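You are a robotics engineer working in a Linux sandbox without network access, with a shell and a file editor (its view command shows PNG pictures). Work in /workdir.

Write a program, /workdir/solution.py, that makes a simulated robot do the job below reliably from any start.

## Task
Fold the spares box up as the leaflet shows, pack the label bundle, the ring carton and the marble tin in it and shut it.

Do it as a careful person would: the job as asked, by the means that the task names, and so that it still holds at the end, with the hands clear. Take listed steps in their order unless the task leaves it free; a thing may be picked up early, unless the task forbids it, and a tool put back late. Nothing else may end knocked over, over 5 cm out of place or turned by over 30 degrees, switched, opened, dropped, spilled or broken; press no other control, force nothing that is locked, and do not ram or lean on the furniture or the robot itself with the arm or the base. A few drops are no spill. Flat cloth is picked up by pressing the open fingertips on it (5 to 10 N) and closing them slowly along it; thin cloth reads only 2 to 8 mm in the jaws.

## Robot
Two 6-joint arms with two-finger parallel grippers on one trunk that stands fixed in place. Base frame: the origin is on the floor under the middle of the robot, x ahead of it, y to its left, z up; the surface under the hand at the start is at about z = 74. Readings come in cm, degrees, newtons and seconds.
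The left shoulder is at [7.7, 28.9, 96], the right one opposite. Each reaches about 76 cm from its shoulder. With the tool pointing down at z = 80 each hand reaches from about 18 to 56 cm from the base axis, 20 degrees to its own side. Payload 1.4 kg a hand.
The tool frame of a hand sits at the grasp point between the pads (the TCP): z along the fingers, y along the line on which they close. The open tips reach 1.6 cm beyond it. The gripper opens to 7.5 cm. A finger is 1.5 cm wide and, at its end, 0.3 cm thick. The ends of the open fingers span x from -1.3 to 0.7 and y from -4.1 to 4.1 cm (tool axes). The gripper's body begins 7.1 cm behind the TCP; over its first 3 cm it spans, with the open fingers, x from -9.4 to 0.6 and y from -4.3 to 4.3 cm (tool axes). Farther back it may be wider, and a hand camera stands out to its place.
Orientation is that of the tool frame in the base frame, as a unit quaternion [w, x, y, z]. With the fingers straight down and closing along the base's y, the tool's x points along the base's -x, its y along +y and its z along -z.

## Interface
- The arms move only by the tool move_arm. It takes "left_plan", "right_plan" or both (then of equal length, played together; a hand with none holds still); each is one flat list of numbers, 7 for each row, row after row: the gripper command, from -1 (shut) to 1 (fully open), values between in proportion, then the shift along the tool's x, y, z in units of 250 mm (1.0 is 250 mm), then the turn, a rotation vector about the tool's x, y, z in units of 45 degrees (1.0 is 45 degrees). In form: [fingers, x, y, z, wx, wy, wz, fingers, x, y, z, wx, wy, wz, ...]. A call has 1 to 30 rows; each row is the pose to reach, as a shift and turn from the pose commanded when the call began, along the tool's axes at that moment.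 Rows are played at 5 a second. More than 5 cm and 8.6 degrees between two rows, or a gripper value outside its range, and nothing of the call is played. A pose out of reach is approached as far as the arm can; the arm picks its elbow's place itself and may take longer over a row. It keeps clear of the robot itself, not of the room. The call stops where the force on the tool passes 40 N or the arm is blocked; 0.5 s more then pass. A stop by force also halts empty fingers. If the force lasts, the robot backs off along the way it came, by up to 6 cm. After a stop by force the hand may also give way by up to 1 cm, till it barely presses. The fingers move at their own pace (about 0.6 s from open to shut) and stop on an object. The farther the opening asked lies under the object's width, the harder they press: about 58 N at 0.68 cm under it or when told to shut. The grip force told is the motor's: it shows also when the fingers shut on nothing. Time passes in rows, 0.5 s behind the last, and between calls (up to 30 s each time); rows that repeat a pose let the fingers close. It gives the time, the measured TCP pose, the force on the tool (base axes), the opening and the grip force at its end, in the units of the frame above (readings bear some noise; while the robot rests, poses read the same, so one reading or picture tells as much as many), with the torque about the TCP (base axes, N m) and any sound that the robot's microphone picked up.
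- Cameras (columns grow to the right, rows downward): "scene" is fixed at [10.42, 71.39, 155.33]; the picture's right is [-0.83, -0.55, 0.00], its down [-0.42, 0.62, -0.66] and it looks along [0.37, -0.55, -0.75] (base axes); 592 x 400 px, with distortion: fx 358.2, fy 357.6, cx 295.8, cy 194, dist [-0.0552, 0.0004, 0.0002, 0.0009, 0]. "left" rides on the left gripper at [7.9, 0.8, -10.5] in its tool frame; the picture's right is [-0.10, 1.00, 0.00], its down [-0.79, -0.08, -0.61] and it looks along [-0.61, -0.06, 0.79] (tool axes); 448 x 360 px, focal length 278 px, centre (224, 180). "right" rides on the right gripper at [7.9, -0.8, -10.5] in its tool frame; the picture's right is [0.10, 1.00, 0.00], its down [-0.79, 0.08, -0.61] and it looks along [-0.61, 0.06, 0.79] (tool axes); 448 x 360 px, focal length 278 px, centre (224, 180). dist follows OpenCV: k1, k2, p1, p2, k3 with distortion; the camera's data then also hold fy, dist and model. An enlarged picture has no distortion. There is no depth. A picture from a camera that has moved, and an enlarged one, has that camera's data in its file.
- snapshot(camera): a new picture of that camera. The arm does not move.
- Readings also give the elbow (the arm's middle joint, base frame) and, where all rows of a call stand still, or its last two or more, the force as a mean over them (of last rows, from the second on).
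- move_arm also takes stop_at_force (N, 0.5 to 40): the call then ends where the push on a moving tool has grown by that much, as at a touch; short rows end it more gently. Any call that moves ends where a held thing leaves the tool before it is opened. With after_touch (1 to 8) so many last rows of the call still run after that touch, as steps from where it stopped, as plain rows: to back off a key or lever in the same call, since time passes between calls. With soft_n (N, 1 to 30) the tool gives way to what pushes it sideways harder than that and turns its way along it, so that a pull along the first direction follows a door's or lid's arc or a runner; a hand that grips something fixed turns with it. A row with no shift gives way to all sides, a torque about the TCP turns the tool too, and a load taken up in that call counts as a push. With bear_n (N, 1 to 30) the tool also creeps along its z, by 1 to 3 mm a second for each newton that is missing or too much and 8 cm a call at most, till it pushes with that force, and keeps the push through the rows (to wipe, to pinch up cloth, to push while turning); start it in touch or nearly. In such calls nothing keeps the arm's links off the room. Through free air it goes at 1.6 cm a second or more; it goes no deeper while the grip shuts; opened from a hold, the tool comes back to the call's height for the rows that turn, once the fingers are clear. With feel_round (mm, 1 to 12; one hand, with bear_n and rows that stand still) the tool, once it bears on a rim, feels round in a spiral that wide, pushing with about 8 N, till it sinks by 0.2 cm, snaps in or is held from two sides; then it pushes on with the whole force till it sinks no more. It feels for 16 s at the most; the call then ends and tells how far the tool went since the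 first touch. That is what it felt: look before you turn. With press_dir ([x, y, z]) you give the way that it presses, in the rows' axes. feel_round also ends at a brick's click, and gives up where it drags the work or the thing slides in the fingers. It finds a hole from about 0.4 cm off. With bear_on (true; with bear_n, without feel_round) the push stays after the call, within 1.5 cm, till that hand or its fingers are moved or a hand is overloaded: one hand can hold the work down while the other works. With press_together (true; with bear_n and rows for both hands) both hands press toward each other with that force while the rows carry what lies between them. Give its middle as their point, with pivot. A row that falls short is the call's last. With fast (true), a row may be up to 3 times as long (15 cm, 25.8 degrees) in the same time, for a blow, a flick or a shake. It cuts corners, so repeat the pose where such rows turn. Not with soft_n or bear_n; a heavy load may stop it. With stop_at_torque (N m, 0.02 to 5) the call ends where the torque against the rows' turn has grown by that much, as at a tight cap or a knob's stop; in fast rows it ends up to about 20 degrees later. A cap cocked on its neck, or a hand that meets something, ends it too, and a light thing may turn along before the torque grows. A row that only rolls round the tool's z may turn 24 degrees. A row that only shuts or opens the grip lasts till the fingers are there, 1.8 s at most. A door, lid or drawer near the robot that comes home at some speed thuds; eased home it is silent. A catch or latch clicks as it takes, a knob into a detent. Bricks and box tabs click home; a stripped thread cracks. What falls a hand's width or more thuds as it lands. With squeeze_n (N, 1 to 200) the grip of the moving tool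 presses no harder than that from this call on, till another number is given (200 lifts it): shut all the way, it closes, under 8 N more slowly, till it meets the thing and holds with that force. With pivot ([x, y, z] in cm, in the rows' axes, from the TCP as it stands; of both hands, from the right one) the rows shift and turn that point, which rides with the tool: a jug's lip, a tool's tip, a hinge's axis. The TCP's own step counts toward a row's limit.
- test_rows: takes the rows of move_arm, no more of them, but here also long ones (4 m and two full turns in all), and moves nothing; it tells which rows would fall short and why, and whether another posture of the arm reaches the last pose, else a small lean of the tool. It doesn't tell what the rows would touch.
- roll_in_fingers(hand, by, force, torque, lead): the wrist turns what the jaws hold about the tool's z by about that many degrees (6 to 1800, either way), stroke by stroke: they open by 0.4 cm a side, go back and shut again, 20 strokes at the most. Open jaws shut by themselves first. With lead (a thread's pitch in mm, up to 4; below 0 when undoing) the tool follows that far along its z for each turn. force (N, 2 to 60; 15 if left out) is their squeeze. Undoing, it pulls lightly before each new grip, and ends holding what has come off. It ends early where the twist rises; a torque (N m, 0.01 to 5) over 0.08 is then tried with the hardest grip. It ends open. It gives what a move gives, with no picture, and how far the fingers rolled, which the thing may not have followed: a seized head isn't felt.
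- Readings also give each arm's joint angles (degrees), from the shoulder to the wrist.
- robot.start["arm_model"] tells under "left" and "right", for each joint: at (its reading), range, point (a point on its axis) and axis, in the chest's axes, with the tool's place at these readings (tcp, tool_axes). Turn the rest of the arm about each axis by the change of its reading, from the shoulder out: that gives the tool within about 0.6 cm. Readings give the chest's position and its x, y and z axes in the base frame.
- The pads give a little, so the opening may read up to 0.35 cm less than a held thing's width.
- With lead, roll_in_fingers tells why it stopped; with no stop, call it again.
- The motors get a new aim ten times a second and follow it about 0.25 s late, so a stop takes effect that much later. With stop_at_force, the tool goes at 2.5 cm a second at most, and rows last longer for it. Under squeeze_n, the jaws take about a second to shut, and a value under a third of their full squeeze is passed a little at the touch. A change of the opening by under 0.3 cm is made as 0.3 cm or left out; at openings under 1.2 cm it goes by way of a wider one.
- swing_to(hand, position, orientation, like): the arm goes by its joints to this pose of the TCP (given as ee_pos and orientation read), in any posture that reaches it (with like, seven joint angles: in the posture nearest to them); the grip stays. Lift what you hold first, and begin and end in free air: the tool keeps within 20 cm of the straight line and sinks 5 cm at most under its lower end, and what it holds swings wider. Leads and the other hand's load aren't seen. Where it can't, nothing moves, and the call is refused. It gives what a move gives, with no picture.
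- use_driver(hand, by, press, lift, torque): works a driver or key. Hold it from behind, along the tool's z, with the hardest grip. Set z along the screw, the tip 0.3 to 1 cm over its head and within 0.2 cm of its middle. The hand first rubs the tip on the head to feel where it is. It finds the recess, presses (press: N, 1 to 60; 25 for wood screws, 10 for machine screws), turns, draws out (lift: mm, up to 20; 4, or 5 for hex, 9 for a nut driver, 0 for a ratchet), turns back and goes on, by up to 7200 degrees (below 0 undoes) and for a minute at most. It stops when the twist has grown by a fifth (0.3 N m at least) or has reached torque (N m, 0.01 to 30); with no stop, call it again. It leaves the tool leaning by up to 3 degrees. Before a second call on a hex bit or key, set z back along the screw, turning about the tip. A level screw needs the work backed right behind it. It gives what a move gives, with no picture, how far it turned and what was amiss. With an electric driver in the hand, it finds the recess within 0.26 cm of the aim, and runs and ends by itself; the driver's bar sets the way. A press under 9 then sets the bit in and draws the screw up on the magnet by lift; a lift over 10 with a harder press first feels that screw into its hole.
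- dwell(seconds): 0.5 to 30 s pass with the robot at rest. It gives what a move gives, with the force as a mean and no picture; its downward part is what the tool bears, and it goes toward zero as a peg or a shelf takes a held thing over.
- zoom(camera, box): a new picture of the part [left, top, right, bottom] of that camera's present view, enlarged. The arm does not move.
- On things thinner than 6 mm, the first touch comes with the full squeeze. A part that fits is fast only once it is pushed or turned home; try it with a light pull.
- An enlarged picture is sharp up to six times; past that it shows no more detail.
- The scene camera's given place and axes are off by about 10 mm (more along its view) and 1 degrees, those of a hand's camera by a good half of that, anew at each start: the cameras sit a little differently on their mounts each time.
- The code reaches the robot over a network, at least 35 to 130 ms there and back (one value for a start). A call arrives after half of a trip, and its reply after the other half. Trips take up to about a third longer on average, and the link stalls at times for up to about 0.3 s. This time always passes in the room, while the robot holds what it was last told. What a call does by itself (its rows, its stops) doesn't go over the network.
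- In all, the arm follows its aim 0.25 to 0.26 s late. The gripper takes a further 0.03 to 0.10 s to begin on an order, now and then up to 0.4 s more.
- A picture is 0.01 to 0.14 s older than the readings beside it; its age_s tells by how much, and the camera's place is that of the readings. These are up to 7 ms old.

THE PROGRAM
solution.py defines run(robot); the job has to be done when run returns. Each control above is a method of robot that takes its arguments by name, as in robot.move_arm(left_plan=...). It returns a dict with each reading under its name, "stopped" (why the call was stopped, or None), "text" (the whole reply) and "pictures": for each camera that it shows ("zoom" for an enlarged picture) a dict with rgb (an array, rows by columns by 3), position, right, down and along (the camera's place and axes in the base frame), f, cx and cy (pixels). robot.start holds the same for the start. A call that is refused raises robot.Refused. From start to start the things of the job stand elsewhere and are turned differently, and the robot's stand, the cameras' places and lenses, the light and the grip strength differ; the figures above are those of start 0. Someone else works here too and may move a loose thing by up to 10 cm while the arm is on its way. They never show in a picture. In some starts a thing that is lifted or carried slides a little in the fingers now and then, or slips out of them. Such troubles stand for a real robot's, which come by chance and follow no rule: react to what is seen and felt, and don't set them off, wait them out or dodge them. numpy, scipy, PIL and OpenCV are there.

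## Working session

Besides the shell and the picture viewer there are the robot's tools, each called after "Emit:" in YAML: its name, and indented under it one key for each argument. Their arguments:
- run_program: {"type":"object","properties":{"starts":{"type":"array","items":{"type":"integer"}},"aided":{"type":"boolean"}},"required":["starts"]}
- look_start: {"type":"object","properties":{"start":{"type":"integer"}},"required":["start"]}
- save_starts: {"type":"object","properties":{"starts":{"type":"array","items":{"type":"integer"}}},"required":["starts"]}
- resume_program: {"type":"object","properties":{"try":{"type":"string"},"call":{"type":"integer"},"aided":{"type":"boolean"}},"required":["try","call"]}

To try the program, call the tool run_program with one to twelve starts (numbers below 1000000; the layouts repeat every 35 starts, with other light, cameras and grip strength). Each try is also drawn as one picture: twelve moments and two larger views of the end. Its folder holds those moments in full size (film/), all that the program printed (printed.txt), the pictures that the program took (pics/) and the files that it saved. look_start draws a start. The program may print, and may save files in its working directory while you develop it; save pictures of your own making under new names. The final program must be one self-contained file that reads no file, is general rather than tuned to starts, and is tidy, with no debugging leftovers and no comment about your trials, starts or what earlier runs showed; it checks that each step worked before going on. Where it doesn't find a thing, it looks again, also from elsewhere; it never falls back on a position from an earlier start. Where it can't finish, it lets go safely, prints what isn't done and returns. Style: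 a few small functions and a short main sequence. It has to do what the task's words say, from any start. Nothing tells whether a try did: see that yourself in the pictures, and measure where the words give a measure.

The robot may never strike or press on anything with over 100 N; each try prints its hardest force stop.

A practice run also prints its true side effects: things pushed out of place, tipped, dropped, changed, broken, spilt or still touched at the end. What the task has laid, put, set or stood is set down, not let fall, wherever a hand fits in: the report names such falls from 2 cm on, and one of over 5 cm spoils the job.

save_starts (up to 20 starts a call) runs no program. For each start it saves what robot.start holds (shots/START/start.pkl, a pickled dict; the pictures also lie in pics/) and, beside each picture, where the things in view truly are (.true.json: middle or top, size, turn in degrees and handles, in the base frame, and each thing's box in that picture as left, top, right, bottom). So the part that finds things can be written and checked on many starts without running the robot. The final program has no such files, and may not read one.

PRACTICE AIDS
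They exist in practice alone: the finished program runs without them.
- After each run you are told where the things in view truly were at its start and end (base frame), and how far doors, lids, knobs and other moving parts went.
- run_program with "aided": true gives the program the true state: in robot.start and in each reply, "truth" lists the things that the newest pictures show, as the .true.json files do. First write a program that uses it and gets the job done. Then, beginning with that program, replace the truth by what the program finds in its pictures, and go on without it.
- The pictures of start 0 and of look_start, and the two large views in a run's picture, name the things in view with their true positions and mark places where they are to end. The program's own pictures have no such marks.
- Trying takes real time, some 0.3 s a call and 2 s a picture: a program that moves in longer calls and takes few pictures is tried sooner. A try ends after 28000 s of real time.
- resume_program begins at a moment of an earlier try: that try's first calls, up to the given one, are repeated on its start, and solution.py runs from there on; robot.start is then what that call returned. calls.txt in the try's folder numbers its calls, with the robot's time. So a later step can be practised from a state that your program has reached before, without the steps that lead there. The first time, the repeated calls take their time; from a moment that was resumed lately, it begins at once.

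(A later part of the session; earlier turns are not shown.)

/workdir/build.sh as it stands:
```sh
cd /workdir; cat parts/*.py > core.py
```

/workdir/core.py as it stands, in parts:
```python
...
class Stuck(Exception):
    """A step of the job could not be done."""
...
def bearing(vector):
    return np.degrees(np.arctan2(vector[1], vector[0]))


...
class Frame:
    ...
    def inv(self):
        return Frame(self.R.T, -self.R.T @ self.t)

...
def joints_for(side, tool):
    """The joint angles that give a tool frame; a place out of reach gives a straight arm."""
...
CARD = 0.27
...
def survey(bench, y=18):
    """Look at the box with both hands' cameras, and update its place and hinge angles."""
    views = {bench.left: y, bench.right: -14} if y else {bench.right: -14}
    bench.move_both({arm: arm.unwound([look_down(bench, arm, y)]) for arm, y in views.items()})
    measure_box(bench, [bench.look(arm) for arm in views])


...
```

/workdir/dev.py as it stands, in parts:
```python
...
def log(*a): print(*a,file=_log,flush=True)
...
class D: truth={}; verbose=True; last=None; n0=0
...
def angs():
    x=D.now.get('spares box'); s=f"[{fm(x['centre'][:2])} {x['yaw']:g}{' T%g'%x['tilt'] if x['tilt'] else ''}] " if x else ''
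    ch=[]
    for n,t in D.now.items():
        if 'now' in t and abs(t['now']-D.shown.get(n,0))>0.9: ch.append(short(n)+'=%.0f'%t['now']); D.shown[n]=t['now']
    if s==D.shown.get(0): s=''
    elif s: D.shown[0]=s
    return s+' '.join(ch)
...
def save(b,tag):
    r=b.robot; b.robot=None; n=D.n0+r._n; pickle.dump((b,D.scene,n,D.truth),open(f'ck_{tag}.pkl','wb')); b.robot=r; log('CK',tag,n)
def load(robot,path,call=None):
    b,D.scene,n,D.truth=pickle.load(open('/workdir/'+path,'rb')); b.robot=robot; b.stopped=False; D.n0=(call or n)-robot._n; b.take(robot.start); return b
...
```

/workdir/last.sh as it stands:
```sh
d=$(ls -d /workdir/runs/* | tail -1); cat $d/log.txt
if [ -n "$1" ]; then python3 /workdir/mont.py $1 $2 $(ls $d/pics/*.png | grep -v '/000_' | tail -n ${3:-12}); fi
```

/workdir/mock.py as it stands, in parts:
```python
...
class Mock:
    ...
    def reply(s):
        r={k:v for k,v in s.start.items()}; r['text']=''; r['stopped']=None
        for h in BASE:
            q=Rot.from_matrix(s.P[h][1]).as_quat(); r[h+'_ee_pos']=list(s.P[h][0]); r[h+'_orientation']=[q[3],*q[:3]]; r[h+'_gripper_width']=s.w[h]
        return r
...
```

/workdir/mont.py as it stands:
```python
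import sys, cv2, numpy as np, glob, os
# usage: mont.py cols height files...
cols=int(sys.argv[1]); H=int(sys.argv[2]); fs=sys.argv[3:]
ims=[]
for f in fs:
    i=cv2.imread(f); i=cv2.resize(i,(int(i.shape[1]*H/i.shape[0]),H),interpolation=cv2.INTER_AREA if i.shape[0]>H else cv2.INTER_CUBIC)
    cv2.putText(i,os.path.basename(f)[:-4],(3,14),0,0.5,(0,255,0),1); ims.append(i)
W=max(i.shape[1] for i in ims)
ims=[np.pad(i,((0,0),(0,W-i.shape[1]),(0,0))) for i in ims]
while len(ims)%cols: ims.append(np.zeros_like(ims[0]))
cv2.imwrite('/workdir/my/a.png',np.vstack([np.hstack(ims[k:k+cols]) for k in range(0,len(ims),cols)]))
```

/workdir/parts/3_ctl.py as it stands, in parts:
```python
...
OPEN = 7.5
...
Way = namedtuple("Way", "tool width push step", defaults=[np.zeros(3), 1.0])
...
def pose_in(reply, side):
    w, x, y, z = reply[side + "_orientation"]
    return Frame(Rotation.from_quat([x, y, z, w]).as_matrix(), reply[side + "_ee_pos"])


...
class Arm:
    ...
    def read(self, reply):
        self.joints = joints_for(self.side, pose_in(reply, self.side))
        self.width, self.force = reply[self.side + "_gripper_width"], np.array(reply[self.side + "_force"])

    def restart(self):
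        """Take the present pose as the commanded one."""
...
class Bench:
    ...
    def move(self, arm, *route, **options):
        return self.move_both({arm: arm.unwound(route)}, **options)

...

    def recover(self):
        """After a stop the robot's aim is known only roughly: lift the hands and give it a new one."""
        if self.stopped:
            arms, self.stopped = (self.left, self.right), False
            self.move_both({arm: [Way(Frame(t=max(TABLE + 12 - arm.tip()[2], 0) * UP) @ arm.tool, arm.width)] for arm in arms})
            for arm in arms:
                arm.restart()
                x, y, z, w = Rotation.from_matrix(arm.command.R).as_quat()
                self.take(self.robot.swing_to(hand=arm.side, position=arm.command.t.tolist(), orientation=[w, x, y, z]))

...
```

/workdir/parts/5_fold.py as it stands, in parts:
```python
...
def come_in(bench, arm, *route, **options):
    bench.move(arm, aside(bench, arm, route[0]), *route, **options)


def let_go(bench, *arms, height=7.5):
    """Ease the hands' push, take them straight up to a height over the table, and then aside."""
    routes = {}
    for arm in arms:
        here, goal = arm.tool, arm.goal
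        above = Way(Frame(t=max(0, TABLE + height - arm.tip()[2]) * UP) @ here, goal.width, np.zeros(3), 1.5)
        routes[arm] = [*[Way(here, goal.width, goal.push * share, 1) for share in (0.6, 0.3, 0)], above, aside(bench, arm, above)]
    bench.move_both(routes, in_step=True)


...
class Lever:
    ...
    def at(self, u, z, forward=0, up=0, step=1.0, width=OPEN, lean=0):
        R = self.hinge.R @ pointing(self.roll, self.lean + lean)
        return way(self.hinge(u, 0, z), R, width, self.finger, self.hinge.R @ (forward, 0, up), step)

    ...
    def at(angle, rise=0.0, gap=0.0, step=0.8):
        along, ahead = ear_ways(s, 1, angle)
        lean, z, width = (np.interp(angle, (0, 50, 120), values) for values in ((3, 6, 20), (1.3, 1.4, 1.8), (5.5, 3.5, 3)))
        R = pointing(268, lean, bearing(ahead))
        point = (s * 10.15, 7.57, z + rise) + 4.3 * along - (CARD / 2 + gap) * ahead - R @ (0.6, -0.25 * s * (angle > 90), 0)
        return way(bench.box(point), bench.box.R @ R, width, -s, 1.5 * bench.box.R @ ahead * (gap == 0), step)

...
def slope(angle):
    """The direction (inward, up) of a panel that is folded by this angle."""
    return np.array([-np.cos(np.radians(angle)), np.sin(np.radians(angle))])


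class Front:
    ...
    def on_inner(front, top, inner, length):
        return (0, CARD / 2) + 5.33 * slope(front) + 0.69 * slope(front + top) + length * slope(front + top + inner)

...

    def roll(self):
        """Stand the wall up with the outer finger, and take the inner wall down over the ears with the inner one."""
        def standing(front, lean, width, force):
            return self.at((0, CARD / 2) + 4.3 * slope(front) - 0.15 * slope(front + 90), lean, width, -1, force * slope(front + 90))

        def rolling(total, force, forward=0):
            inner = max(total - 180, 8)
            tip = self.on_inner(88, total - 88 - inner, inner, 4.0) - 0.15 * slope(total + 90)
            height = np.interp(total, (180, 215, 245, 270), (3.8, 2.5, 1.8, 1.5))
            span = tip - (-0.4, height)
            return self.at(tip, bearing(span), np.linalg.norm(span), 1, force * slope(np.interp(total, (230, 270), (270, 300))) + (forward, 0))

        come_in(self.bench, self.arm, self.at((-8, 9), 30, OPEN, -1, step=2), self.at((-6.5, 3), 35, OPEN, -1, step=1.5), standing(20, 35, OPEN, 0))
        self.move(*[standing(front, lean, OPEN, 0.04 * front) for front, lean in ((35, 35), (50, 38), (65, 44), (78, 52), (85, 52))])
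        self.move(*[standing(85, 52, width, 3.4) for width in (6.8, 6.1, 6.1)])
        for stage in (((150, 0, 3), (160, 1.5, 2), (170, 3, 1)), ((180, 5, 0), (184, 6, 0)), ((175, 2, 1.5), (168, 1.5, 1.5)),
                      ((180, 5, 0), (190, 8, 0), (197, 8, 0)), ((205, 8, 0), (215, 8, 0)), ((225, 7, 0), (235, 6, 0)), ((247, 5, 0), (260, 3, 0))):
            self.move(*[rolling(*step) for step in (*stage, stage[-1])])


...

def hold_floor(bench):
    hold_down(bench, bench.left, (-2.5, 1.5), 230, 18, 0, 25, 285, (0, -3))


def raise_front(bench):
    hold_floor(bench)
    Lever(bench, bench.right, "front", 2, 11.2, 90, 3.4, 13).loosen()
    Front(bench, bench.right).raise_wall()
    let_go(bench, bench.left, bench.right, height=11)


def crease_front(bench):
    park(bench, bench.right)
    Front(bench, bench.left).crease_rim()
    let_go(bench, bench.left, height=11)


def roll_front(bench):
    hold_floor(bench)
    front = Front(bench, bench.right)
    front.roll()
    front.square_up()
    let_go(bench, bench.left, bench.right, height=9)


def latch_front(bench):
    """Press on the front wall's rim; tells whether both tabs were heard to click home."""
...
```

```bash
cd /workdir; for d in 088_start0 088_start12 088_start17 098_start1 098_start2 098_start4; do echo "== $d"; grep -nE "crease_ri|roll |square_up|survey [^lr]" runs/$d/log.txt | awk -F: '{print $2}' | awk '/crease_ri/{f=1} f' | head -n 24 | grep -v crease_ri | head -14 | cut -c1-140; done
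```

```text
== 088_start0
205 roll r -2.1,-7.1,6.5 e-0.1,-1.0,-0.9 F-4,-7,2 w7.5 fw=66
206 roll r -2.1,-7.8,6.0 e-0.1,-1.2,-0.9 F-0,-7,3 w6.3 iw=6 wt=72 fw=62 ls=76
207 roll r -2.1,-7.1,4.9 e-0.1,-1.1,-0.3 F-4,-6,6 w5.9 iw=12 wt=87 fw=65 lfe=101 ls=79 rfe=117 rs=68
208 roll r -2.0,-6.6,4.6 e-0.0,-0.8,0.0 F-4,-5,9 w5.8 iw=14 wt=88 fw=71 lfe=112 ls=83 rfe=134 rs=75
209 roll r -2.0,-7.2,5.0 e0.0,-1.3,-0.3 F4,-2,4 w5.8 iw=12 wt=89 fw=62 lfe=96 ls=82 rfe=110
210 roll r -2.1,-6.3,4.4 e-0.1,-0.4,0.6 F-3,-3,12 w5.8 iw=14 fw=75 lfe=115 ls=86 rfe=133 rs=84
211 roll r -2.0,-6.1,4.2 e-0.0,0.1,1.3 F-4,-3,14 w5.8 iw=14 fw=77 lfe=119 ls=88 rfe=139 rs=88
212 roll r -2.0,-5.9,4.1 e0.0,0.8,2.0 F-9,-9,12 w5.8 iw=17 wt=86 fw=80 lfe=122 ls=91 rfe=145 rs=92
213 roll r -1.9,-5.8,4.2 e0.1,1.7,2.6 F-8,-10,11 w5.8 [40.1,14.2 10 T1] iw=20 wt=83 lfe=121
214 square_up r -1.7,-5.8,4.2 e0.3,1.7,3.2 F1,1,10 w5.8 [40.1,14.2 10] iw=22 wt=81 lfe=119
215 square_up r -1.8,-5.4,4.0 e0.2,2.1,3.0 F-6,-6,10 w5.0 [40.2,14.2 10] iw=110 wt=-8 fw=90 lfe=90 ls=81
216 square_up r -1.8,-5.4,4.0 e0.2,2.1,3.0 F-7,-7,10 w5.0 
217 square_up r -1.4,-6.3,5.6 e0.6,1.2,-2.4 F-0,1,-8 w5.0 [40.3,13.9 10 T4] wt=-6 fw=85 lfe=88 bw=4 rfe=134 rs=87
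225 roll r -2.1,-6.4,6.9 e-0.1,-0.3,-0.5 F1,-3,2 w7.5 fw=83 lfe=88 ls=78
== 088_start12
180 roll r -2.0,-6.7,6.8 e0.0,-0.6,-0.6 F-3,-7,2 w7.5 fw=73
181 roll r -2.1,-6.6,6.7 e-0.1,-0.0,-0.1 F-1,-3,2 w6.1 wt=57 fw=82 lfe=92 rfe=89
182 roll r -2.0,-5.7,5.2 e-0.0,0.2,0.1 F-3,-4,4 w5.5 wt=65 iw=10 fw=91 lfe=109 ls=81 rfe=105 rs=83
183 roll r -2.1,-5.8,4.9 e-0.1,0.1,0.4 F-3,-4,8 w5.2 wt=68 iw=17 lfe=112 ls=84 rfe=107 rs=85
184 roll r -2.0,-5.9,5.0 e-0.0,0.0,-0.2 F3,2,-0 w5.5 wt=73 iw=10 fw=88 lfe=106 rfe=102
185 roll r -2.2,-5.8,4.0 e-0.2,0.1,0.2 F-3,-4,10 w5.0 wt=82 iw=17 fw=91 lfe=110 ls=91 rfe=106 rs=90
186 roll r -2.2,-5.9,3.8 e-0.2,0.3,0.9 F-3,-6,13 w4.6 wt=79 iw=27 lfe=108 rfe=105
187 roll r -2.5,-6.7,1.0 e-0.5,-0.1,-1.2 F-3,-3,3 w3.1 iw=56 fw=89 wt=97 lfe=90 ls=90 rfe=90
188 roll r -2.5,-7.3,1.0 e-0.5,0.1,-0.5 F-2,-4,2 w1.9 iw=87 wt=80 ls=89 rs=89
189 square_up r -2.2,-7.8,1.2 e-0.2,-0.2,0.2 F3,4,0 w0.8 fw=90 iw=111 wt=70
190 square_up r -2.4,-7.7,1.1 e-0.4,-0.2,0.1 F-4,-9,2 w0.9 iw=108 wt=72
191 square_up r -2.4,-7.7,1.1 e-0.4,-0.2,0.1 F-4,-10,1 w0.9 
192 square_up r -2.1,-7.6,7.8 e-0.1,-0.1,-0.2 F0,-0,-2 w4.0 wt=79 iw=100
== 088_start17
== 098_start1
236 survey [39.7,14.6 2] iw=7 wt=58 fw=21
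240 roll r -2.2,-6.9,6.6 e-0.2,-0.8,-0.7 F-2,-7,2 w7.5 fw=69 lfe=84
241 roll r -2.3,-7.1,6.4 e-0.3,-0.6,-0.4 F-1,-6,5 w6.3 wt=61 fw=72
242 roll r -2.3,-7.1,4.9 e-0.3,-1.2,-0.2 F-3,-6,6 w5.8 iw=14 wt=86 fw=64 lfe=94 ls=84 rfe=91
243 roll r -2.3,-6.7,4.6 e-0.3,-0.9,0.1 F-3,-4,10 w5.7 iw=17 wt=87 fw=70 lfe=103 ls=87 rfe=100 rs=87
244 roll r -2.3,-7.2,5.0 e-0.3,-1.3,-0.2 F3,-3,5 w5.7 iw=14 wt=89 fw=62 lfe=88 ls=86 rfe=88 rs=86
245 roll r -2.4,-7.3,4.1 e-0.4,-1.4,0.3 F-3,-4,13 w5.2 iw=81 wt=39 fw=67 ls=90 rs=90
246 roll r -2.4,-7.1,4.0 e-0.4,-0.9,1.1 F-4,-5,15 w4.9 iw=109 wt=10 fw=71 lfe=90 rfe=90
247 roll r -2.4,-6.9,3.9 e-0.4,-0.2,1.7 F-3,-4,15 w4.8 iw=114 wt=6 fw=75 lfe=94 ls=91 rfe=94 rs=91
248 roll r -2.3,-6.7,3.8 e-0.3,0.7,2.2 F-4,-5,12 w4.8 iw=115 fw=78 lfe=96 ls=92 rfe=96 rs=92
249 square_up r -2.1,-6.9,3.9 e-0.1,0.7,2.9 F-0,2,9 w4.8 lfe=89 ls=91 rfe=92
250 square_up r -2.3,-6.7,3.7 e-0.3,0.9,2.7 F-4,-5,10 w4.8 wt=7 fw=79 lfe=92
251 square_up r -2.2,-6.7,3.7 e-0.2,0.9,2.7 F-5,-5,10 w4.8 lfe=90
252 square_up r -2.0,-7.0,5.8 e-0.0,0.6,-2.2 F-3,-1,-5 w4.8 [39.7,14.2 2 T6] iw=117 wt=4 fw=76 lfe=89 bw=6 rfe=89 rs=90
== 098_start2
216 survey [38.1,15.3 1] fw=21 iw=7 wt=58
220 roll r -2.1,-7.0,6.5 e-0.1,-0.9,-0.9 F-2,-7,2 w7.5 fw=69 lfe=84 ls=79
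221 roll r -2.2,-7.6,6.0 e-0.2,-1.0,-0.8 F0,-8,6 w6.3 iw=8 wt=67 fw=66
222 roll r -2.2,-7.3,4.7 e-0.2,-1.4,-0.5 F-3,-7,6 w5.8 iw=14 wt=89 fw=63 lfe=95 ls=84
223 roll r -2.2,-6.8,4.3 e-0.2,-0.9,-0.2 F-3,-4,9 w5.7 iw=17 fw=70 lfe=104 ls=88 rfe=97 rs=88
224 roll r -2.1,-7.3,4.9 e-0.1,-1.4,-0.4 F3,-2,4 w5.8 iw=13 wt=90 fw=62 lfe=86 ls=86 rfe=88 rs=86
225 roll r -2.2,-7.1,3.8 e-0.2,-1.2,0.0 F-3,-4,13 w5.3 iw=73 wt=46 fw=68 lfe=88 ls=90 rs=90
226 roll r -2.3,-7.0,3.7 e-0.3,-0.8,0.8 F-1,-5,15 w4.8 iw=111 wt=9 fw=72 lfe=89 rfe=89
227 roll r -2.2,-6.8,3.6 e-0.2,-0.2,1.5 F-3,-4,13 w4.8 iw=113 fw=76 lfe=93 ls=91 rfe=93 rs=91
228 roll r -2.1,-6.7,3.5 e-0.1,0.7,1.9 F-3,-4,10 w4.8 iw=114 fw=78 lfe=94 rfe=95 rs=92
229 square_up r -1.8,-6.8,3.7 e0.2,0.8,2.7 F1,3,8 w4.8 lfe=89 rfe=89
230 square_up r -2.0,-6.7,3.5 e-0.0,0.9,2.5 F-3,-4,9 w4.8 iw=116 fw=80 rfe=90
231 square_up r -2.0,-6.7,3.5 e0.0,0.9,2.5 F-5,-4,10 w4.8 
232 square_up r -1.8,-7.0,5.3 e0.2,0.6,-2.7 F-1,1,-7 w4.7 [38.2,14.9 1 T4] wt=5 fw=78 bw=4 rfe=89 rs=91
== 098_start4
238 survey [38.3,14.9 2] fw=21 wt=59 iw=6
242 roll r -2.2,-7.1,6.6 e-0.2,-1.0,-0.8 F-2,-7,2 w7.5 fw=66 lfe=84
243 roll r -2.2,-7.8,5.9 e-0.2,-1.3,-0.9 F-0,-8,6 w6.2 iw=8 wt=72 fw=60 lfe=83 ls=80
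244 roll r -2.2,-7.1,4.7 e-0.2,-1.2,-0.5 F-2,-7,7 w5.8 iw=12 wt=90 fw=62 lfe=97 ls=82 rfe=90
245 roll r -2.3,-6.7,4.4 e-0.3,-0.9,-0.1 F-3,-5,9 w5.7 iw=17 wt=88 fw=69 lfe=108 ls=87 rfe=100 rs=88
246 roll r -2.1,-7.2,4.8 e-0.1,-1.2,-0.4 F2,-2,3 w5.8 iw=12 wt=91 fw=61 lfe=86 rfe=88 rs=86
247 roll r -2.3,-7.2,3.9 e-0.3,-1.3,0.1 F-4,-5,13 w5.2 iw=87 wt=33 fw=67 lfe=88 ls=90 rs=90
248 roll r -2.3,-7.0,3.8 e-0.3,-0.9,1.0 F-3,-7,15 w4.8 iw=116 wt=3 fw=72 lfe=91 rfe=91
249 roll r -2.3,-6.8,3.7 e-0.3,-0.2,1.6 F-3,-5,14 w4.8 fw=76 lfe=95 ls=92 rfe=95 rs=92
250 roll r -2.3,-6.7,3.6 e-0.3,0.7,2.1 F-4,-7,12 w4.8 wt=5 fw=78 lfe=96 rfe=96
251 square_up r -1.9,-6.9,3.7 e0.1,0.7,2.7 F1,2,9 w4.8 lfe=89 rfe=92
252 square_up r -2.1,-6.7,3.5 e-0.1,0.9,2.5 F-5,-4,10 w4.8 iw=118 wt=6 fw=80 lfe=91
253 square_up r -2.1,-6.7,3.5 e-0.1,0.8,2.5 F-5,-5,10 w4.8 lfe=89 rfe=91
254 square_up r -1.9,-7.1,5.2 e0.1,0.5,-2.8 F-1,0,-9 w4.7 [38.4,14.5 3 T4] wt=3 fw=77 bw=4 rfe=89
```

```bash
cd /workdir; cat >> dev.py <<'EOF'

def auto(robot,pattern):
    import glob
    def gap(p):
        b=pickle.load(open(p,'rb'))[0]
        return sum(np.abs(a.joints-joints_for(a.side,pose_in(robot.start,a.side))).sum() for a in (b.left,b.right))
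    ps=sorted(glob.glob('/workdir/runs/'+pattern)); p=min(ps,key=gap); log('loaded',p[14:],'%.2f'%gap(p))
    b=load(robot,p[9:]); D.now=dict(D.truth); angs(); D.seen=dict(D.shown); return b
EOF
python3 - <<'EOF'
import re
p='/workdir/parts/5_fold.py'; s=open(p).read()
old=s[s.index("    def roll(self):"):s.index("def hold_floor(bench):")]
new='''    def wall_angle(self):
        u, z = self.hinge.inv(self.arm.tip(-1))[::2]
        return np.degrees(np.arctan2(z - CARD / 2, -u - 0.15))

    def stand_wall(self):
        """Push the wall upright with the outer finger, while the inner one passes over the inner wall."""
        def standing(front, lean, width, force):
            return self.at((0, CARD / 2) + 4.3 * slope(front) - 0.15 * slope(front + 90), lean, width, -1, force * slope(front + 90))

        force = 6.0
        come_in(self.bench, self.arm, self.at((-8, 9), 30, OPEN, -1, step=2), self.at((-6.5, 3), 35, OPEN, -1, step=1.5), standing(20, 35, OPEN, 0))
        self.move(*[standing(front, lean, OPEN, force * front / 88) for front, lean in ((35, 35), (50, 38), (65, 44), (78, 50), (88, 50), (88, 50))])
        for attempt in range(3):
            if self.wall_angle() < 86:
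                force += min(0.3 * (90 - self.wall_angle()), 2.5)
                self.move(*[standing(88, 50, OPEN, force)] * 3)
        self.move(*[standing(88, 50, width, force) for width in (6.8, 6.1, 6.1)])
        return force

    def roll(self):
        """Take the inner wall down over the ears with the inner finger, while the outer one keeps the wall upright."""
        def rolling(total, force, forward=0):
            inner = max(total - 180, 8)
            tip = self.on_inner(88, total - 88 - inner, inner, 3.8) - 0.15 * slope(total + 90)
            height = np.interp(total, (180, 215, 245, 270), (3.8, 2.5, 1.8, 1.5))
            span = tip - (-0.4, height)
            return self.at(tip, bearing(span), np.linalg.norm(span), 1, force * slope(np.interp(total, (230, 270), (270, 300))) + (forward * need, 0))

        need = self.stand_wall()
        for stage in (((150, 0, 0.8), (160, 1.5, 0.5), (170, 3, 0.25)), ((180, 5, 0), (184, 6, 0)), ((175, 2, 0.35), (168, 1.5, 0.35)),
                      ((180, 5, 0), (190, 8, 0), (197, 8, 0)), ((205, 8, 0), (215, 8, 0)), ((225, 7, 0), (235, 6, 0)), ((247, 5, 0), (260, 3, 0))):
            self.move(*[rolling(*step) for step in (*stage, stage[-1])])
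            if self.arm.width > self.arm.goal.width + 0.8:
                raise Stuck("the inner wall has caught on something")

    def square_up(self):
        """Squeeze the two walls together, which squares the rim and brings the tabs over their slots."""
        for lean in (0, -4, -5):
            self.move(*[self.at((0.35, 1.0), lean, 0)] * 6, squeeze_n=200)
        self.move(*[self.at((0.35, 1.0), 0, 4)] * 4, self.at((0.35, 8), 0, 4))


'''
s=s.replace(old,new)
s=s.replace('''    routes = {}
    for arm in arms:
        here, goal = arm.tool, arm.goal
''','''    routes = {}
    for arm in arms:
        bench.release(arm)
        here, goal = arm.tool, arm.goal
''')
open(p,'w').write(s)
p='/workdir/parts/3_ctl.py'; s=open(p).read()
s=s.replace('''        self.width, self.force = reply[self.side + "_gripper_width"], np.array(reply[self.side + "_force"])
''','''        self.width, self.force = reply[self.side + "_gripper_width"], np.array(reply[self.side + "_force"])
        self.holding = reply[self.side + "_grasp_force"] > 2.5 and self.width > 0.12
''')
s=s.replace('''    def recover(self):
''','''    def release(self, arm):
        """Open the fingers a little if they hold something."""
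        if arm.holding:
            self.move(arm, *[Way(arm.tool, min(arm.width + 2.5, OPEN))] * 4)

    def recover(self):
''')
s=s.replace('''            arms, self.stopped = (self.left, self.right), False
''','''            arms, self.stopped = (self.left, self.right), False
            for arm in arms:
                self.release(arm)
''')
open(p,'w').write(s)
EOF
sh build.sh
cat > solution.py <<'EOF'
import sys; sys.path.insert(0,'/workdir')
from dev import *
core.measure_box=measure_cheat
@guard
def run(robot):
    b=auto(robot,'098_*/ck_ears.pkl'); D.verbose=False
    raise_front(b); survey(b); crease_front(b); survey(b); save(b,'rim'); D.verbose=True
    roll_front(b); survey(b); log('NOTE latched',latch_front(b)); survey(b); save(b,'front')
EOF
grep -n "grasp" -r parts | head; head -3 runs/098_start0/calls.txt; sed -n 186,190p runs/098_start0/calls.txt | cut -c1-120
```

```text
parts/3_ctl.py:52:        self.holding = reply[self.side + "_grasp_force"] > 2.5 and self.width > 0.12
1 3.0 s move_arm
2 3.1 s snapshot
3 5.3 s move_arm
186 414.8 s move_arm
187 414.9 s snapshot
188 414.9 s snapshot
189 421.5 s move_arm
190 423.3 s move_arm
```

Emit:
resume_program:
  try: "098_start4"
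  call: 207
  aided: true

```text
start 4: the program ran to its end; ended at 621 s after 58 calls; force stops 0; side effects: none; picture: runs/099_start4/film.png
truly, at the start (base frame, cm): spares box middle [45.4, 15.8, 74.1], turned 9.0 degrees; label bundle middle [56.2, -7.8, 74.9], turned -160.0 degrees; spares box inside top [45.3, 15.9, 74.3], turned 9.0 degrees; ring carton middle [46.5, -17.4, 75.0], turned -21.0 degrees; marble tin middle [37.4, -20.9, 75.0], turned -89.0 degrees; spares box back wall middle [43.7, 26.2, 74.1], turned to -0.0 degrees (shut 90.0, open 0.0); spares box left back ear middle [31.1, 24.2, 74.1], turned to 0.0 degrees (shut 90.0, open 0.0); spares box left side middle [32.7, 13.8, 74.1], turned to 0.0 degrees (shut 90.0, open 0.0); spares box left lid wing middle [30.5, 34.7, 74.1], turned to 0.0 degrees (shut 90.0, open 0.0); spares box lid middle [42.2, 36.1, 74.1], turned to 0.0 degrees (shut 90.0, open 0.0); spares box left front ear middle [34.3, 3.4, 74.1], turned to -0.0 degrees (shut 90.0, open 0.0); spares box front wall middle [47.0, 5.3, 74.1], turned to -0.0 degrees (shut 90.0, open 0.0); spares box right back ear middle [56.4, 28.1, 74.1], turned to 0.0 degrees (shut 90.0, open 0.0); spares box right side middle [58.0, 17.7, 74.1], turned to 0.0 degrees (shut 90.0, open 0.0); spares box wall top middle [47.4, 2.3, 74.1], turned to -0.0 degrees (shut 90.0, open 0.0); big gear middle [39.4, -36.5, 77.0], turned -90.0 degrees
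truly, at the end (base frame, cm): spares box middle [36.9, 15.4, 74.2], turned -1.0 degrees; label bundle middle [56.2, -7.8, 74.9], turned -160.0 degrees; spares box inside top [36.9, 15.6, 74.3], turned -1.0 degrees; ring carton middle [46.5, -17.4, 75.0], turned -21.0 degrees; marble tin middle [37.4, -20.9, 75.0], turned -89.0 degrees; spares box inner wall middle [36.7, -0.8, 75.5], turned to 0.7 degrees (shut 90.0, open 0.0); spares box right front ear middle [44.3, 7.6, 77.1], turned to 86.9 degrees (shut 90.0, open 0.0); spares box wall top middle [36.7, 1.9, 74.3], turned to 24.1 degrees (shut 90.0, open 0.0); spares box left front ear middle [29.1, 7.5, 77.2], turned to 80.3 degrees (shut 90.0, open 0.0); spares box front wall middle [36.8, 4.8, 74.2], turned to 0.0 degrees (shut 90.0, open 0.0); spares box lid middle [37.3, 36.0, 74.1], turned to 0.0 degrees (shut 90.0, open 0.0); spares box back wall middle [37.1, 26.0, 74.2], turned to -0.0 degrees (shut 90.0, open 0.0); spares box left back ear middle [29.4, 23.0, 77.2], turned to 91.9 degrees (shut 90.0, open 0.0); spares box right back ear middle [44.5, 22.9, 77.1], turned to 88.8 degrees (shut 90.0, open 0.0); spares box left lid wing middle [25.5, 36.6, 74.2], turned to 0.0 degrees (shut 90.0, open 0.0); spares box lid flap middle [37.4, 45.6, 74.2], turned to 0.0 degrees (shut 90.0, open 0.0)
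truly, parts that move: spares box back wall turns from 90 (shut) to 0 (open) degrees: -0 at the start, -0 to 0.1 on the way, -0 at the end; spares box left back ear turns from 90 (shut) to 0 (open) degrees: 0 at the start, -48.6 to 166 on the way, 91.9 at the end; spares box left side turns from 90 (shut) to 0 (open) degrees: 0 at the start, -0.1 to 152.3 on the way, 81.3 at the end; spares box left lid wing turns from 90 (shut) to 0 (open) degrees: 0 at the start, 0 to 0 on the way, 0 at the end; spares box lid turns from 90 (shut) to 0 (open) degrees: 0 at the start, 0 to 0 on the way, 0 at the end; spares box left front ear turns from 90 (shut) to 0 (open) degrees: -0 at the start, -48.6 to 150.6 on the way, 80.3 at the end; spares box front wall turns from 90 (shut) to 0 (open) degrees: -0 at the start, -2.9 to 6 on the way, 0 at the end; spares box right back ear turns from 90 (shut) to 0 (open) degrees: 0 at the start, -22 to 160.8 on the way, 88.8 at the end
```

```bash
cd /workdir; ./last.sh | cut -c1-150
```

```text
loaded 098_start4/ck_ears.pkl 1.94
224 survey [38.3,14.6 2] wt=39 iw=2
238 survey [37.7,15.6 1] wt=24 iw=1
CK rim 238
240 come_in l -3.1,1.9,-0.0 e-0.6,0.4,-0.3 F-1,4,23 w0.0 
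241 come_in r -2.2,-9.2,3.5 e-0.2,-0.3,-0.1 F-3,-2,2 w7.5 [37.7,15.5 1] 
242 stand_wal r -2.6,-4.2,9.1 e-0.6,1.6,1.8 F-2,-2,1 w7.5 
243 stand_wal r -2.3,-4.4,8.4 e-0.3,1.8,1.7 F0,0,1 w6.1 
244 roll r -2.8,-6.5,3.9 e-0.8,-0.5,-1.3 F-3,-3,1 w5.4 
245 roll r -3.5,-8.3,1.6 e-1.5,-2.3,-3.0 F-2,-4,1 w5.1 
246 roll r -2.5,-5.6,4.6 e-0.5,0.4,-0.6 F3,4,-1 w5.4 
247 roll r -3.6,-8.4,0.7 e-1.6,-2.4,-3.1 F-3,-4,2 w4.8 
248 roll r -3.2,-8.2,0.6 e-1.2,-1.9,-2.4 F-3,-4,4 w4.2 
249 roll r -2.9,-8.1,0.4 e-0.9,-1.4,-1.8 F-2,-3,3 w3.2 
250 roll r -2.5,-8.9,0.3 e-0.5,-1.5,-1.3 F-2,-3,2 w1.8 
251 square_up r -2.2,-7.8,0.6 e-0.2,-0.3,-0.4 F-2,-4,1 w0.0 
252 square_up r -2.2,-7.8,0.7 e-0.2,-0.2,-0.3 F-3,-5,1 w0.0 
253 square_up r -2.2,-7.9,0.6 e-0.2,-0.4,-0.4 F-3,-5,0 w0.0 
254 square_up r -2.0,-7.6,7.7 e-0.0,-0.1,-0.3 F-0,0,-2 w4.0 
255 let_go l -2.5,13.7,9.5 e-0.1,0.1,-0.0 F1,1,0 w0.0 r -2.6,-17.2,9.2 e-0.3,-0.3,-0.2 F2,2,0 w4.0 
258 survey [37.7,15.5 1] 
260 come_in l 0.0,-7.4,6.4 e0.0,-0.0,-0.1 F0,-0,2 w5.0 
261 latch_fro l -2.5,-6.8,0.4 e-2.5,0.6,-5.3 F1,-2,13 w5.0 [37.0,15.4 -1] lfe=80 ls=82
262 let_go l -1.5,14.1,9.9 e0.2,0.1,-0.1 F4,-0,-1 w5.0 [36.9,15.4 -1] ls=81
NOTE latched False
265 survey [36.9,15.4 -1] lfe=80
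CK front 265
```

```bash
cd /workdir; for s in 4 0; do awk '/CK ears/{f=1} f' runs/098_start$s/log.txt | head -14 | cut -c1-150; done; sed -n 205,226p runs/099_start4/calls.txt | cut -c1-100 | tr '\n' ';'
```

```text
CK ears 207
209 come_in l -3.1,2.0,-0.0 e-0.6,0.5,-0.3 F-2,5,25 w0.0 
210 come_in r -2.4,-15.9,3.6 e-0.4,-0.3,-0.2 F1,-0,1 w5.0 
211 meet_edge r -2.6,-16.9,0.2 e-0.6,-0.4,-0.3 F1,1,8 w7.5 
212 meet_edge r -2.4,-15.6,0.4 e-0.4,0.8,0.2 F-2,-5,5 w7.5 
213 meet_edge r -2.4,-14.8,0.5 e-0.4,0.7,0.5 F-4,-13,6 w7.5 
214 pry r -2.3,-13.8,4.2 e-0.3,0.4,0.4 F-1,-11,1 w7.5 iw=14 wt=14 fw=6
215 pry r -2.1,-6.9,7.6 e-0.1,6.0,1.5 F0,-1,-1 w7.5 fw=-0 wt=23 iw=-0
216 pry r -2.2,-8.0,4.7 e-0.2,-0.3,-0.3 F-3,-5,-0 w7.5 
217 pry r -2.1,-16.2,2.8 e-0.1,-0.2,-0.3 F3,3,-2 w7.5 
NOTE pry 3.8
219 raise_wal r -1.9,-7.8,8.0 e0.1,0.2,0.0 F-3,-5,1 w1.5 [38.3,14.6 2] iw=7 wt=40 fw=79 lfe=87 rfe=88
220 raise_wal r -1.7,-17.3,8.8 e0.3,0.3,0.1 F-1,1,-2 w1.5 iw=2 wt=24 lfe=83 fw=37 rfe=87
221 let_go l -2.3,13.7,10.9 e-0.1,0.1,-0.1 F3,1,-1 w0.0 r -1.8,-17.6,10.7 e-0.1,-0.4,-0.3 F-0,-0,-2 w1.5 
CK ears 188
190 come_in l -3.1,1.7,-0.0 e-0.6,0.2,-0.3 F-0,6,25 w0.0 
191 come_in r -2.4,-15.8,3.6 e-0.4,-0.2,-0.2 F0,-2,2 w5.0 
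192 meet_edge r -2.6,-17.0,0.1 e-0.6,-0.5,-0.4 F-1,-0,8 w7.5 [38.3,14.8 3] 
193 meet_edge r -2.4,-15.5,0.4 e-0.4,1.0,0.2 F-4,-4,4 w7.5 
194 meet_edge r -2.5,-14.8,0.4 e-0.5,0.6,0.5 F-4,-13,5 w7.5 
195 pry r -2.2,-13.9,4.0 e-0.2,0.4,0.3 F0,-13,0 w7.5 iw=13 wt=14 fw=6
196 pry r -2.0,-7.0,7.5 e-0.0,6.0,1.6 F-1,-1,-0 w7.5 fw=-0 wt=26 iw=-0
197 pry r -1.9,-7.9,4.7 e0.1,-0.0,-0.3 F-4,-4,-0 w7.5 
198 pry r -2.2,-16.1,2.8 e-0.2,-0.1,-0.2 F5,2,-1 w7.5 
NOTE pry 3.7
200 raise_wal r -1.7,-7.8,8.0 e0.3,0.2,0.0 F-3,-5,0 w1.5 iw=6 wt=44 fw=77 lfe=87 rfe=88
201 raise_wal r -1.9,-17.4,8.8 e0.1,0.1,0.2 F0,1,-2 w1.5 [38.3,14.8 2] iw=2 wt=27 lfe=84 fw=36 rfe=86
202 let_go l -2.0,13.8,11.0 e0.2,0.2,0.0 F3,0,-0 w0.0 r -1.9,-17.7,10.6 e-0.0,-0.2,-0.4 F-0,2,-1 w1.5 
205 468.1 s move_arm;206 468.2 s snapshot;207 468.3 s snapshot;208 474.9 s move_arm;209 476.8 s move_arm;210 480.5 s move_arm;211 482.5 s move_arm;212 483.7 s move_arm;213 485.1 s move_arm;214 488.3 s move_arm;215 490.1 s move_arm;216 491.6 s move_arm;217 493.9 s move_arm;218 500.6 s move_arm;219 502.8 s move_arm;220 506.0 s move_arm;221 509.6 s move_arm;222 514.2 s move_arm;223 514.3 s snapshot;224 514.4 s snapshot;225 517.7 s move_arm;226 524.3 s move_arm;
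```

```bash
cd /workdir; cat > solution.py <<'EOF'
import sys; sys.path.insert(0,'/workdir')
from dev import *
core.measure_box=measure_cheat
@guard
def run(robot):
    b=auto(robot,'098_*/ck_ears.pkl')
    raise_front(b); survey(b)
EOF
python3 mont.py 2>&1 | head -3; cat mont.py; cat parts/1_geo.py | sed -n 1,200p
```

```text
Traceback (most recent call last):
  File "/workdir/mont.py", line 3, in <module>
    cols=int(sys.argv[1]); H=int(sys.argv[2]); fs=sys.argv[3:]
import sys, cv2, numpy as np, glob, os
# usage: mont.py cols height files...
cols=int(sys.argv[1]); H=int(sys.argv[2]); fs=sys.argv[3:]
ims=[]
for f in fs:
    i=cv2.imread(f); i=cv2.resize(i,(int(i.shape[1]*H/i.shape[0]),H),interpolation=cv2.INTER_AREA if i.shape[0]>H else cv2.INTER_CUBIC)
    cv2.putText(i,os.path.basename(f)[:-4],(3,14),0,0.5,(0,255,0),1); ims.append(i)
W=max(i.shape[1] for i in ims)
ims=[np.pad(i,((0,0),(0,W-i.shape[1]),(0,0))) for i in ims]
while len(ims)%cols: ims.append(np.zeros_like(ims[0]))
cv2.imwrite('/workdir/my/a.png',np.vstack([np.hstack(ims[k:k+cols]) for k in range(0,len(ims),cols)]))
"""Fold the spares box as its leaflet shows, pack the three things in it and shut it.

Lengths are in cm, angles in degrees, forces in N. The box frame has its origin under the middle
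of the box's floor, x across the box and y toward the lid.
"""
from collections import namedtuple

import cv2
import numpy as np
from scipy.optimize import least_squares
from scipy.spatial.transform import Rotation

TABLE = 74.0
UP = np.array([0.0, 0.0, 1.0])


class Stuck(Exception):
    """A step of the job could not be done."""


# ---------------------------------------------------------------- frames

def turn(vector):
    """The rotation matrix of a rotation vector."""
    return Rotation.from_rotvec(np.radians(vector)).as_matrix()


def turned(matrix):
    """The rotation vector of a rotation matrix."""
    return np.degrees(Rotation.from_matrix(matrix).as_rotvec())


def heading(angle):
    return np.array([np.cos(np.radians(angle)), np.sin(np.radians(angle)), 0.0])


def bearing(vector):
    return np.degrees(np.arctan2(vector[1], vector[0]))


def wrap(angle):
    return (angle + 180) % 360 - 180


class Frame:
    """A rigid motion; call it to map points."""

    def __init__(self, R=np.eye(3), t=(0, 0, 0)):
        self.R, self.t = np.asarray(R, float), np.asarray(t, float)

    def __call__(self, *point):
        return np.asarray(point[0] if len(point) == 1 else point, float) @ self.R.T + self.t

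    def __matmul__(self, other):
        return Frame(self.R @ other.R, self(other.t))

    @property
    def inv(self):
        return Frame(self.R.T, -self.R.T @ self.t)

    @property
    def yaw(self):
        return bearing(self.R[:, 0])

    def toward(self, other, share):
        return Frame(self.R @ turn(share * turned(self.R.T @ other.R)), self.t + share * (other.t - self.t))


def on_table(x, y, yaw):
    return Frame(turn(yaw * UP), (x, y, TABLE))


def pointing(roll, lean=0.0, toward=0.0):
    """Fingers down with the tool's x along the bearing roll, their tips then swung toward a bearing."""
    return turn(lean * heading(toward - 90)) @ turn(roll * UP) @ np.diag([1.0, -1.0, -1.0])


# ---------------------------------------------------------------- the arms' geometry

SHOULDER = {"left": np.array([6.0, 30.0, 96.0]), "right": np.array([6.0, -30.0, 96.0])}
UPPER_ARM, FOREARM, WRIST, CRANK = 26.4, 25.22, 7.39, 13.76
HAND = np.array([4.43, 0.0, 16.63])
LOWEST = np.array([-140, -88, 22, -88, -88, -118])
HIGHEST = np.array([140, 118, 175, 88, 88, 118])
HAND_CORNERS = np.array([(x, s * y, z) for s in (-1, 1) for x, y, z in (
    (0.6, 4, 1.6), (0.6, 6.2, -4), (-9.2, 6.2, -4), (-9.2, 6.2, -7), (0.6, 6.2, -7), (9.5, 2, -10.5))])
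CHEST = (16.6, 88)


def joints_for(side, tool):
    """The joint angles that give a tool frame; a place out of reach gives a straight arm."""
    wrist = tool(-HAND) - SHOULDER[side]
    swing = bearing(wrist)
    out, along = heading(swing), tool.R[:, 2]
    pitch = np.arctan2(along @ out, along[2]) % (2 * np.pi)
    r, z = wrist @ out - 2.0 - WRIST * np.sin(pitch), wrist[2] - WRIST * np.cos(pitch)
    elbow = np.arccos(np.clip((r * r + z * z - UPPER_ARM ** 2 - FOREARM ** 2) / (2 * UPPER_ARM * FOREARM), -1, 1))
    lift = np.arctan2(r, z) - np.arctan2(FOREARM * np.sin(elbow), UPPER_ARM + FOREARM * np.cos(elbow))
    normal = out * np.cos(pitch) - UP * np.sin(pitch)
    roll = np.arctan2(np.cross(normal, tool.R[:, 0]) @ along, normal @ tool.R[:, 0])
    tilt = np.arcsin(np.clip(along @ heading(swing + 90), -1, 1))
    return np.degrees([0, lift, elbow, pitch - lift - elbow, tilt, roll]) + [swing, 0, CRANK, -CRANK, 0, 0]


def chain(side, joints):
    """The tool frame at these joint angles, each joint's axis and a point on it."""
    out, across = heading(joints[0]), heading(joints[0] + 90)
    pitch, (tilt, roll) = sum(joints[1:4]), np.radians(joints[4:])

    def way(angle):
        return out * np.sin(np.radians(angle)) + UP * np.cos(np.radians(angle))

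    links = [SHOULDER[side], 2.0 * out, UPPER_ARM * way(joints[1]), FOREARM * way(joints[1] + joints[2] - CRANK),
             WRIST * way(pitch), np.zeros(3)]
    points, normal = np.cumsum(links, axis=0), way(pitch + 90)
    z = way(pitch) * np.cos(tilt) + across * np.sin(tilt)
    x = normal * np.cos(roll) + np.cross(z, normal) * np.sin(roll)
    R = np.column_stack([x, np.cross(z, x), z])
    return Frame(R, points[-1] + R @ HAND), np.array([UP, across, across, across, -normal, z]), points


def leeway(side, tool):
    """How far the joints stay from their limits at this tool frame."""
    joints = joints_for(side, tool)
    return min(np.min(joints - LOWEST), np.min(HIGHEST - joints))


def clear_of_chest(tool):
    """The tool frame, moved forward as far as the robot needs to keep the hand off its chest."""
    corners = tool(HAND_CORNERS)
    return Frame(t=(np.max(CHEST[0] - corners[corners[:, 2] < CHEST[1], 0], initial=0), 0, 0)) @ tool
```

Emit:
resume_program:
  try: "098_start4"
  call: 207
  aided: true

```text
start 4: the program ran to its end; ended at 515 s after 17 calls; force stops 0; side effects: none; picture: runs/100_start4/film.png
truly, at the start (base frame, cm): spares box middle [45.4, 15.8, 74.1], turned 9.0 degrees; label bundle middle [56.2, -7.8, 74.9], turned -160.0 degrees; spares box inside top [45.3, 15.9, 74.3], turned 9.0 degrees; ring carton middle [46.5, -17.4, 75.0], turned -21.0 degrees; marble tin middle [37.4, -20.9, 75.0], turned -89.0 degrees; spares box back wall middle [43.7, 26.2, 74.1], turned to -0.0 degrees (shut 90.0, open 0.0); spares box left back ear middle [31.1, 24.2, 74.1], turned to 0.0 degrees (shut 90.0, open 0.0); spares box left side middle [32.7, 13.8, 74.1], turned to 0.0 degrees (shut 90.0, open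 0.0); spares box left lid wing middle [30.5, 34.7, 74.1], turned to 0.0 degrees (shut 90.0, open 0.0); spares box lid middle [42.2, 36.1, 74.1], turned to 0.0 degrees (shut 90.0, open 0.0); spares box left front ear middle [34.3, 3.4, 74.1], turned to -0.0 degrees (shut 90.0, open 0.0); spares box front wall middle [47.0, 5.3, 74.1], turned to -0.0 degrees (shut 90.0, open 0.0); spares box right back ear middle [56.4, 28.1, 74.1], turned to 0.0 degrees (shut 90.0, open 0.0); spares box right side middle [58.0, 17.7, 74.1], turned to 0.0 degrees (shut 90.0, open 0.0); spares box wall top middle [47.4, 2.3, 74.1], turned to -0.0 degrees (shut 90.0, open 0.0); big gear middle [39.4, -36.5, 77.0], turned -90.0 degrees
truly, at the end (base frame, cm): spares box middle [38.3, 14.6, 74.2], turned 2.0 degrees; label bundle middle [56.2, -7.8, 74.9], turned -160.0 degrees; spares box inside top [38.3, 14.8, 74.3], turned 2.0 degrees; ring carton middle [46.5, -17.4, 75.0], turned -21.0 degrees; marble tin middle [37.4, -20.9, 75.0], turned -89.0 degrees; spares box inner wall middle [38.8, 1.0, 80.2], turned to 3.0 degrees (shut 90.0, open 0.0); spares box wall top middle [38.8, 2.3, 77.6], turned to 26.4 degrees (shut 90.0, open 0.0); spares box front wall middle [38.7, 4.6, 75.7], turned to 35.9 degrees (shut 90.0, open 0.0); spares box left front ear middle [30.9, 6.4, 77.2], turned to 82.8 degrees (shut 90.0, open 0.0); spares box right front ear middle [46.0, 7.2, 77.1], turned to 87.1 degrees (shut 90.0, open 0.0); spares box lid middle [37.4, 35.2, 74.2], turned to -0.0 degrees (shut 90.0, open 0.0); spares box back wall middle [37.8, 25.2, 74.2], turned to 0.0 degrees (shut 90.0, open 0.0); spares box left back ear middle [30.3, 21.8, 77.2], turned to 92.1 degrees (shut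 90.0, open 0.0); spares box right back ear middle [45.4, 22.6, 77.1], turned to 88.9 degrees (shut 90.0, open 0.0); spares box left lid wing middle [25.7, 35.1, 74.2], turned to 0.0 degrees (shut 90.0, open 0.0); spares box lid flap middle [37.0, 44.8, 74.2], turned to 0.0 degrees (shut 90.0, open 0.0)
truly, parts that move: spares box back wall turns from 90 (shut) to 0 (open) degrees: -0 at the start, -0 to -0 on the way, 0 at the end; spares box left back ear turns from 90 (shut) to 0 (open) degrees: 0 at the start, 0 to 92.1 on the way, 92.1 at the end; spares box left side turns from 90 (shut) to 0 (open) degrees: 0 at the start, 0 to 81.1 on the way, 80.6 at the end; spares box left lid wing turns from 90 (shut) to 0 (open) degrees: 0 at the start, 0 to 0 on the way, 0 at the end; spares box lid turns from 90 (shut) to 0 (open) degrees: 0 at the start, 0 to 0 on the way, -0 at the end; spares box left front ear turns from 90 (shut) to 0 (open) degrees: -0 at the start, -0 to 86.6 on the way, 82.8 at the end; spares box front wall turns from 90 (shut) to 0 (open) degrees: -0 at the start, -0 to 76.4 on the way, 35.9 at the end; spares box right back ear turns from 90 (shut) to 0 (open) degrees: 0 at the start, 0 to 88.9 on the way, 88.9 at the end
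```

```bash
cd /workdir; ./last.sh | cut -c1-150
```

```text
loaded 098_start4/ck_ears.pkl 2.14
209 come_in l -3.1,1.9,-0.0 e-0.6,0.4,-0.3 F-2,6,25 w0.0 
210 come_in r -2.4,-16.0,3.6 e-0.4,-0.3,-0.2 F1,-1,1 w5.0 
211 meet_edge r -2.6,-16.8,0.2 e-0.6,-0.3,-0.3 F-1,1,7 w7.5 
212 meet_edge r -2.3,-15.1,0.5 e-0.3,1.3,0.2 F-3,-4,4 w7.5 
213 meet_edge r -2.3,-14.8,0.4 e-0.3,0.3,0.4 F-3,-14,6 w7.5 
214 pry r -2.2,-13.8,4.3 e-0.2,0.4,0.5 F-1,-12,1 w7.5 iw=14 wt=15 fw=6
215 pry r -2.2,-6.9,7.6 e-0.2,6.0,1.6 F-1,-1,-2 w7.5 fw=-0 wt=25 iw=0
216 pry r -2.1,-7.8,4.7 e-0.1,-0.1,-0.3 F-4,-4,0 w7.5 
217 pry r -2.2,-16.2,2.8 e-0.2,-0.2,-0.3 F3,4,-2 w7.5 
219 raise_wal r -2.0,-7.8,8.0 e0.0,0.2,-0.0 F-3,-5,1 w1.5 [38.3,14.6 2] iw=7 wt=44 fw=76 lfe=87
220 raise_wal r -1.7,-17.2,8.8 e0.3,0.3,0.2 F1,0,-2 w1.5 iw=3 wt=26 lfe=83 fw=36
221 let_go l -2.3,13.7,10.9 e-0.1,0.1,-0.1 F2,1,-1 w0.0 r -1.8,-17.6,10.7 e-0.1,-0.3,-0.3 F-0,0,-2 w1.5 
224 survey [38.3,14.6 2] fw=36 wt=26 iw=3
```

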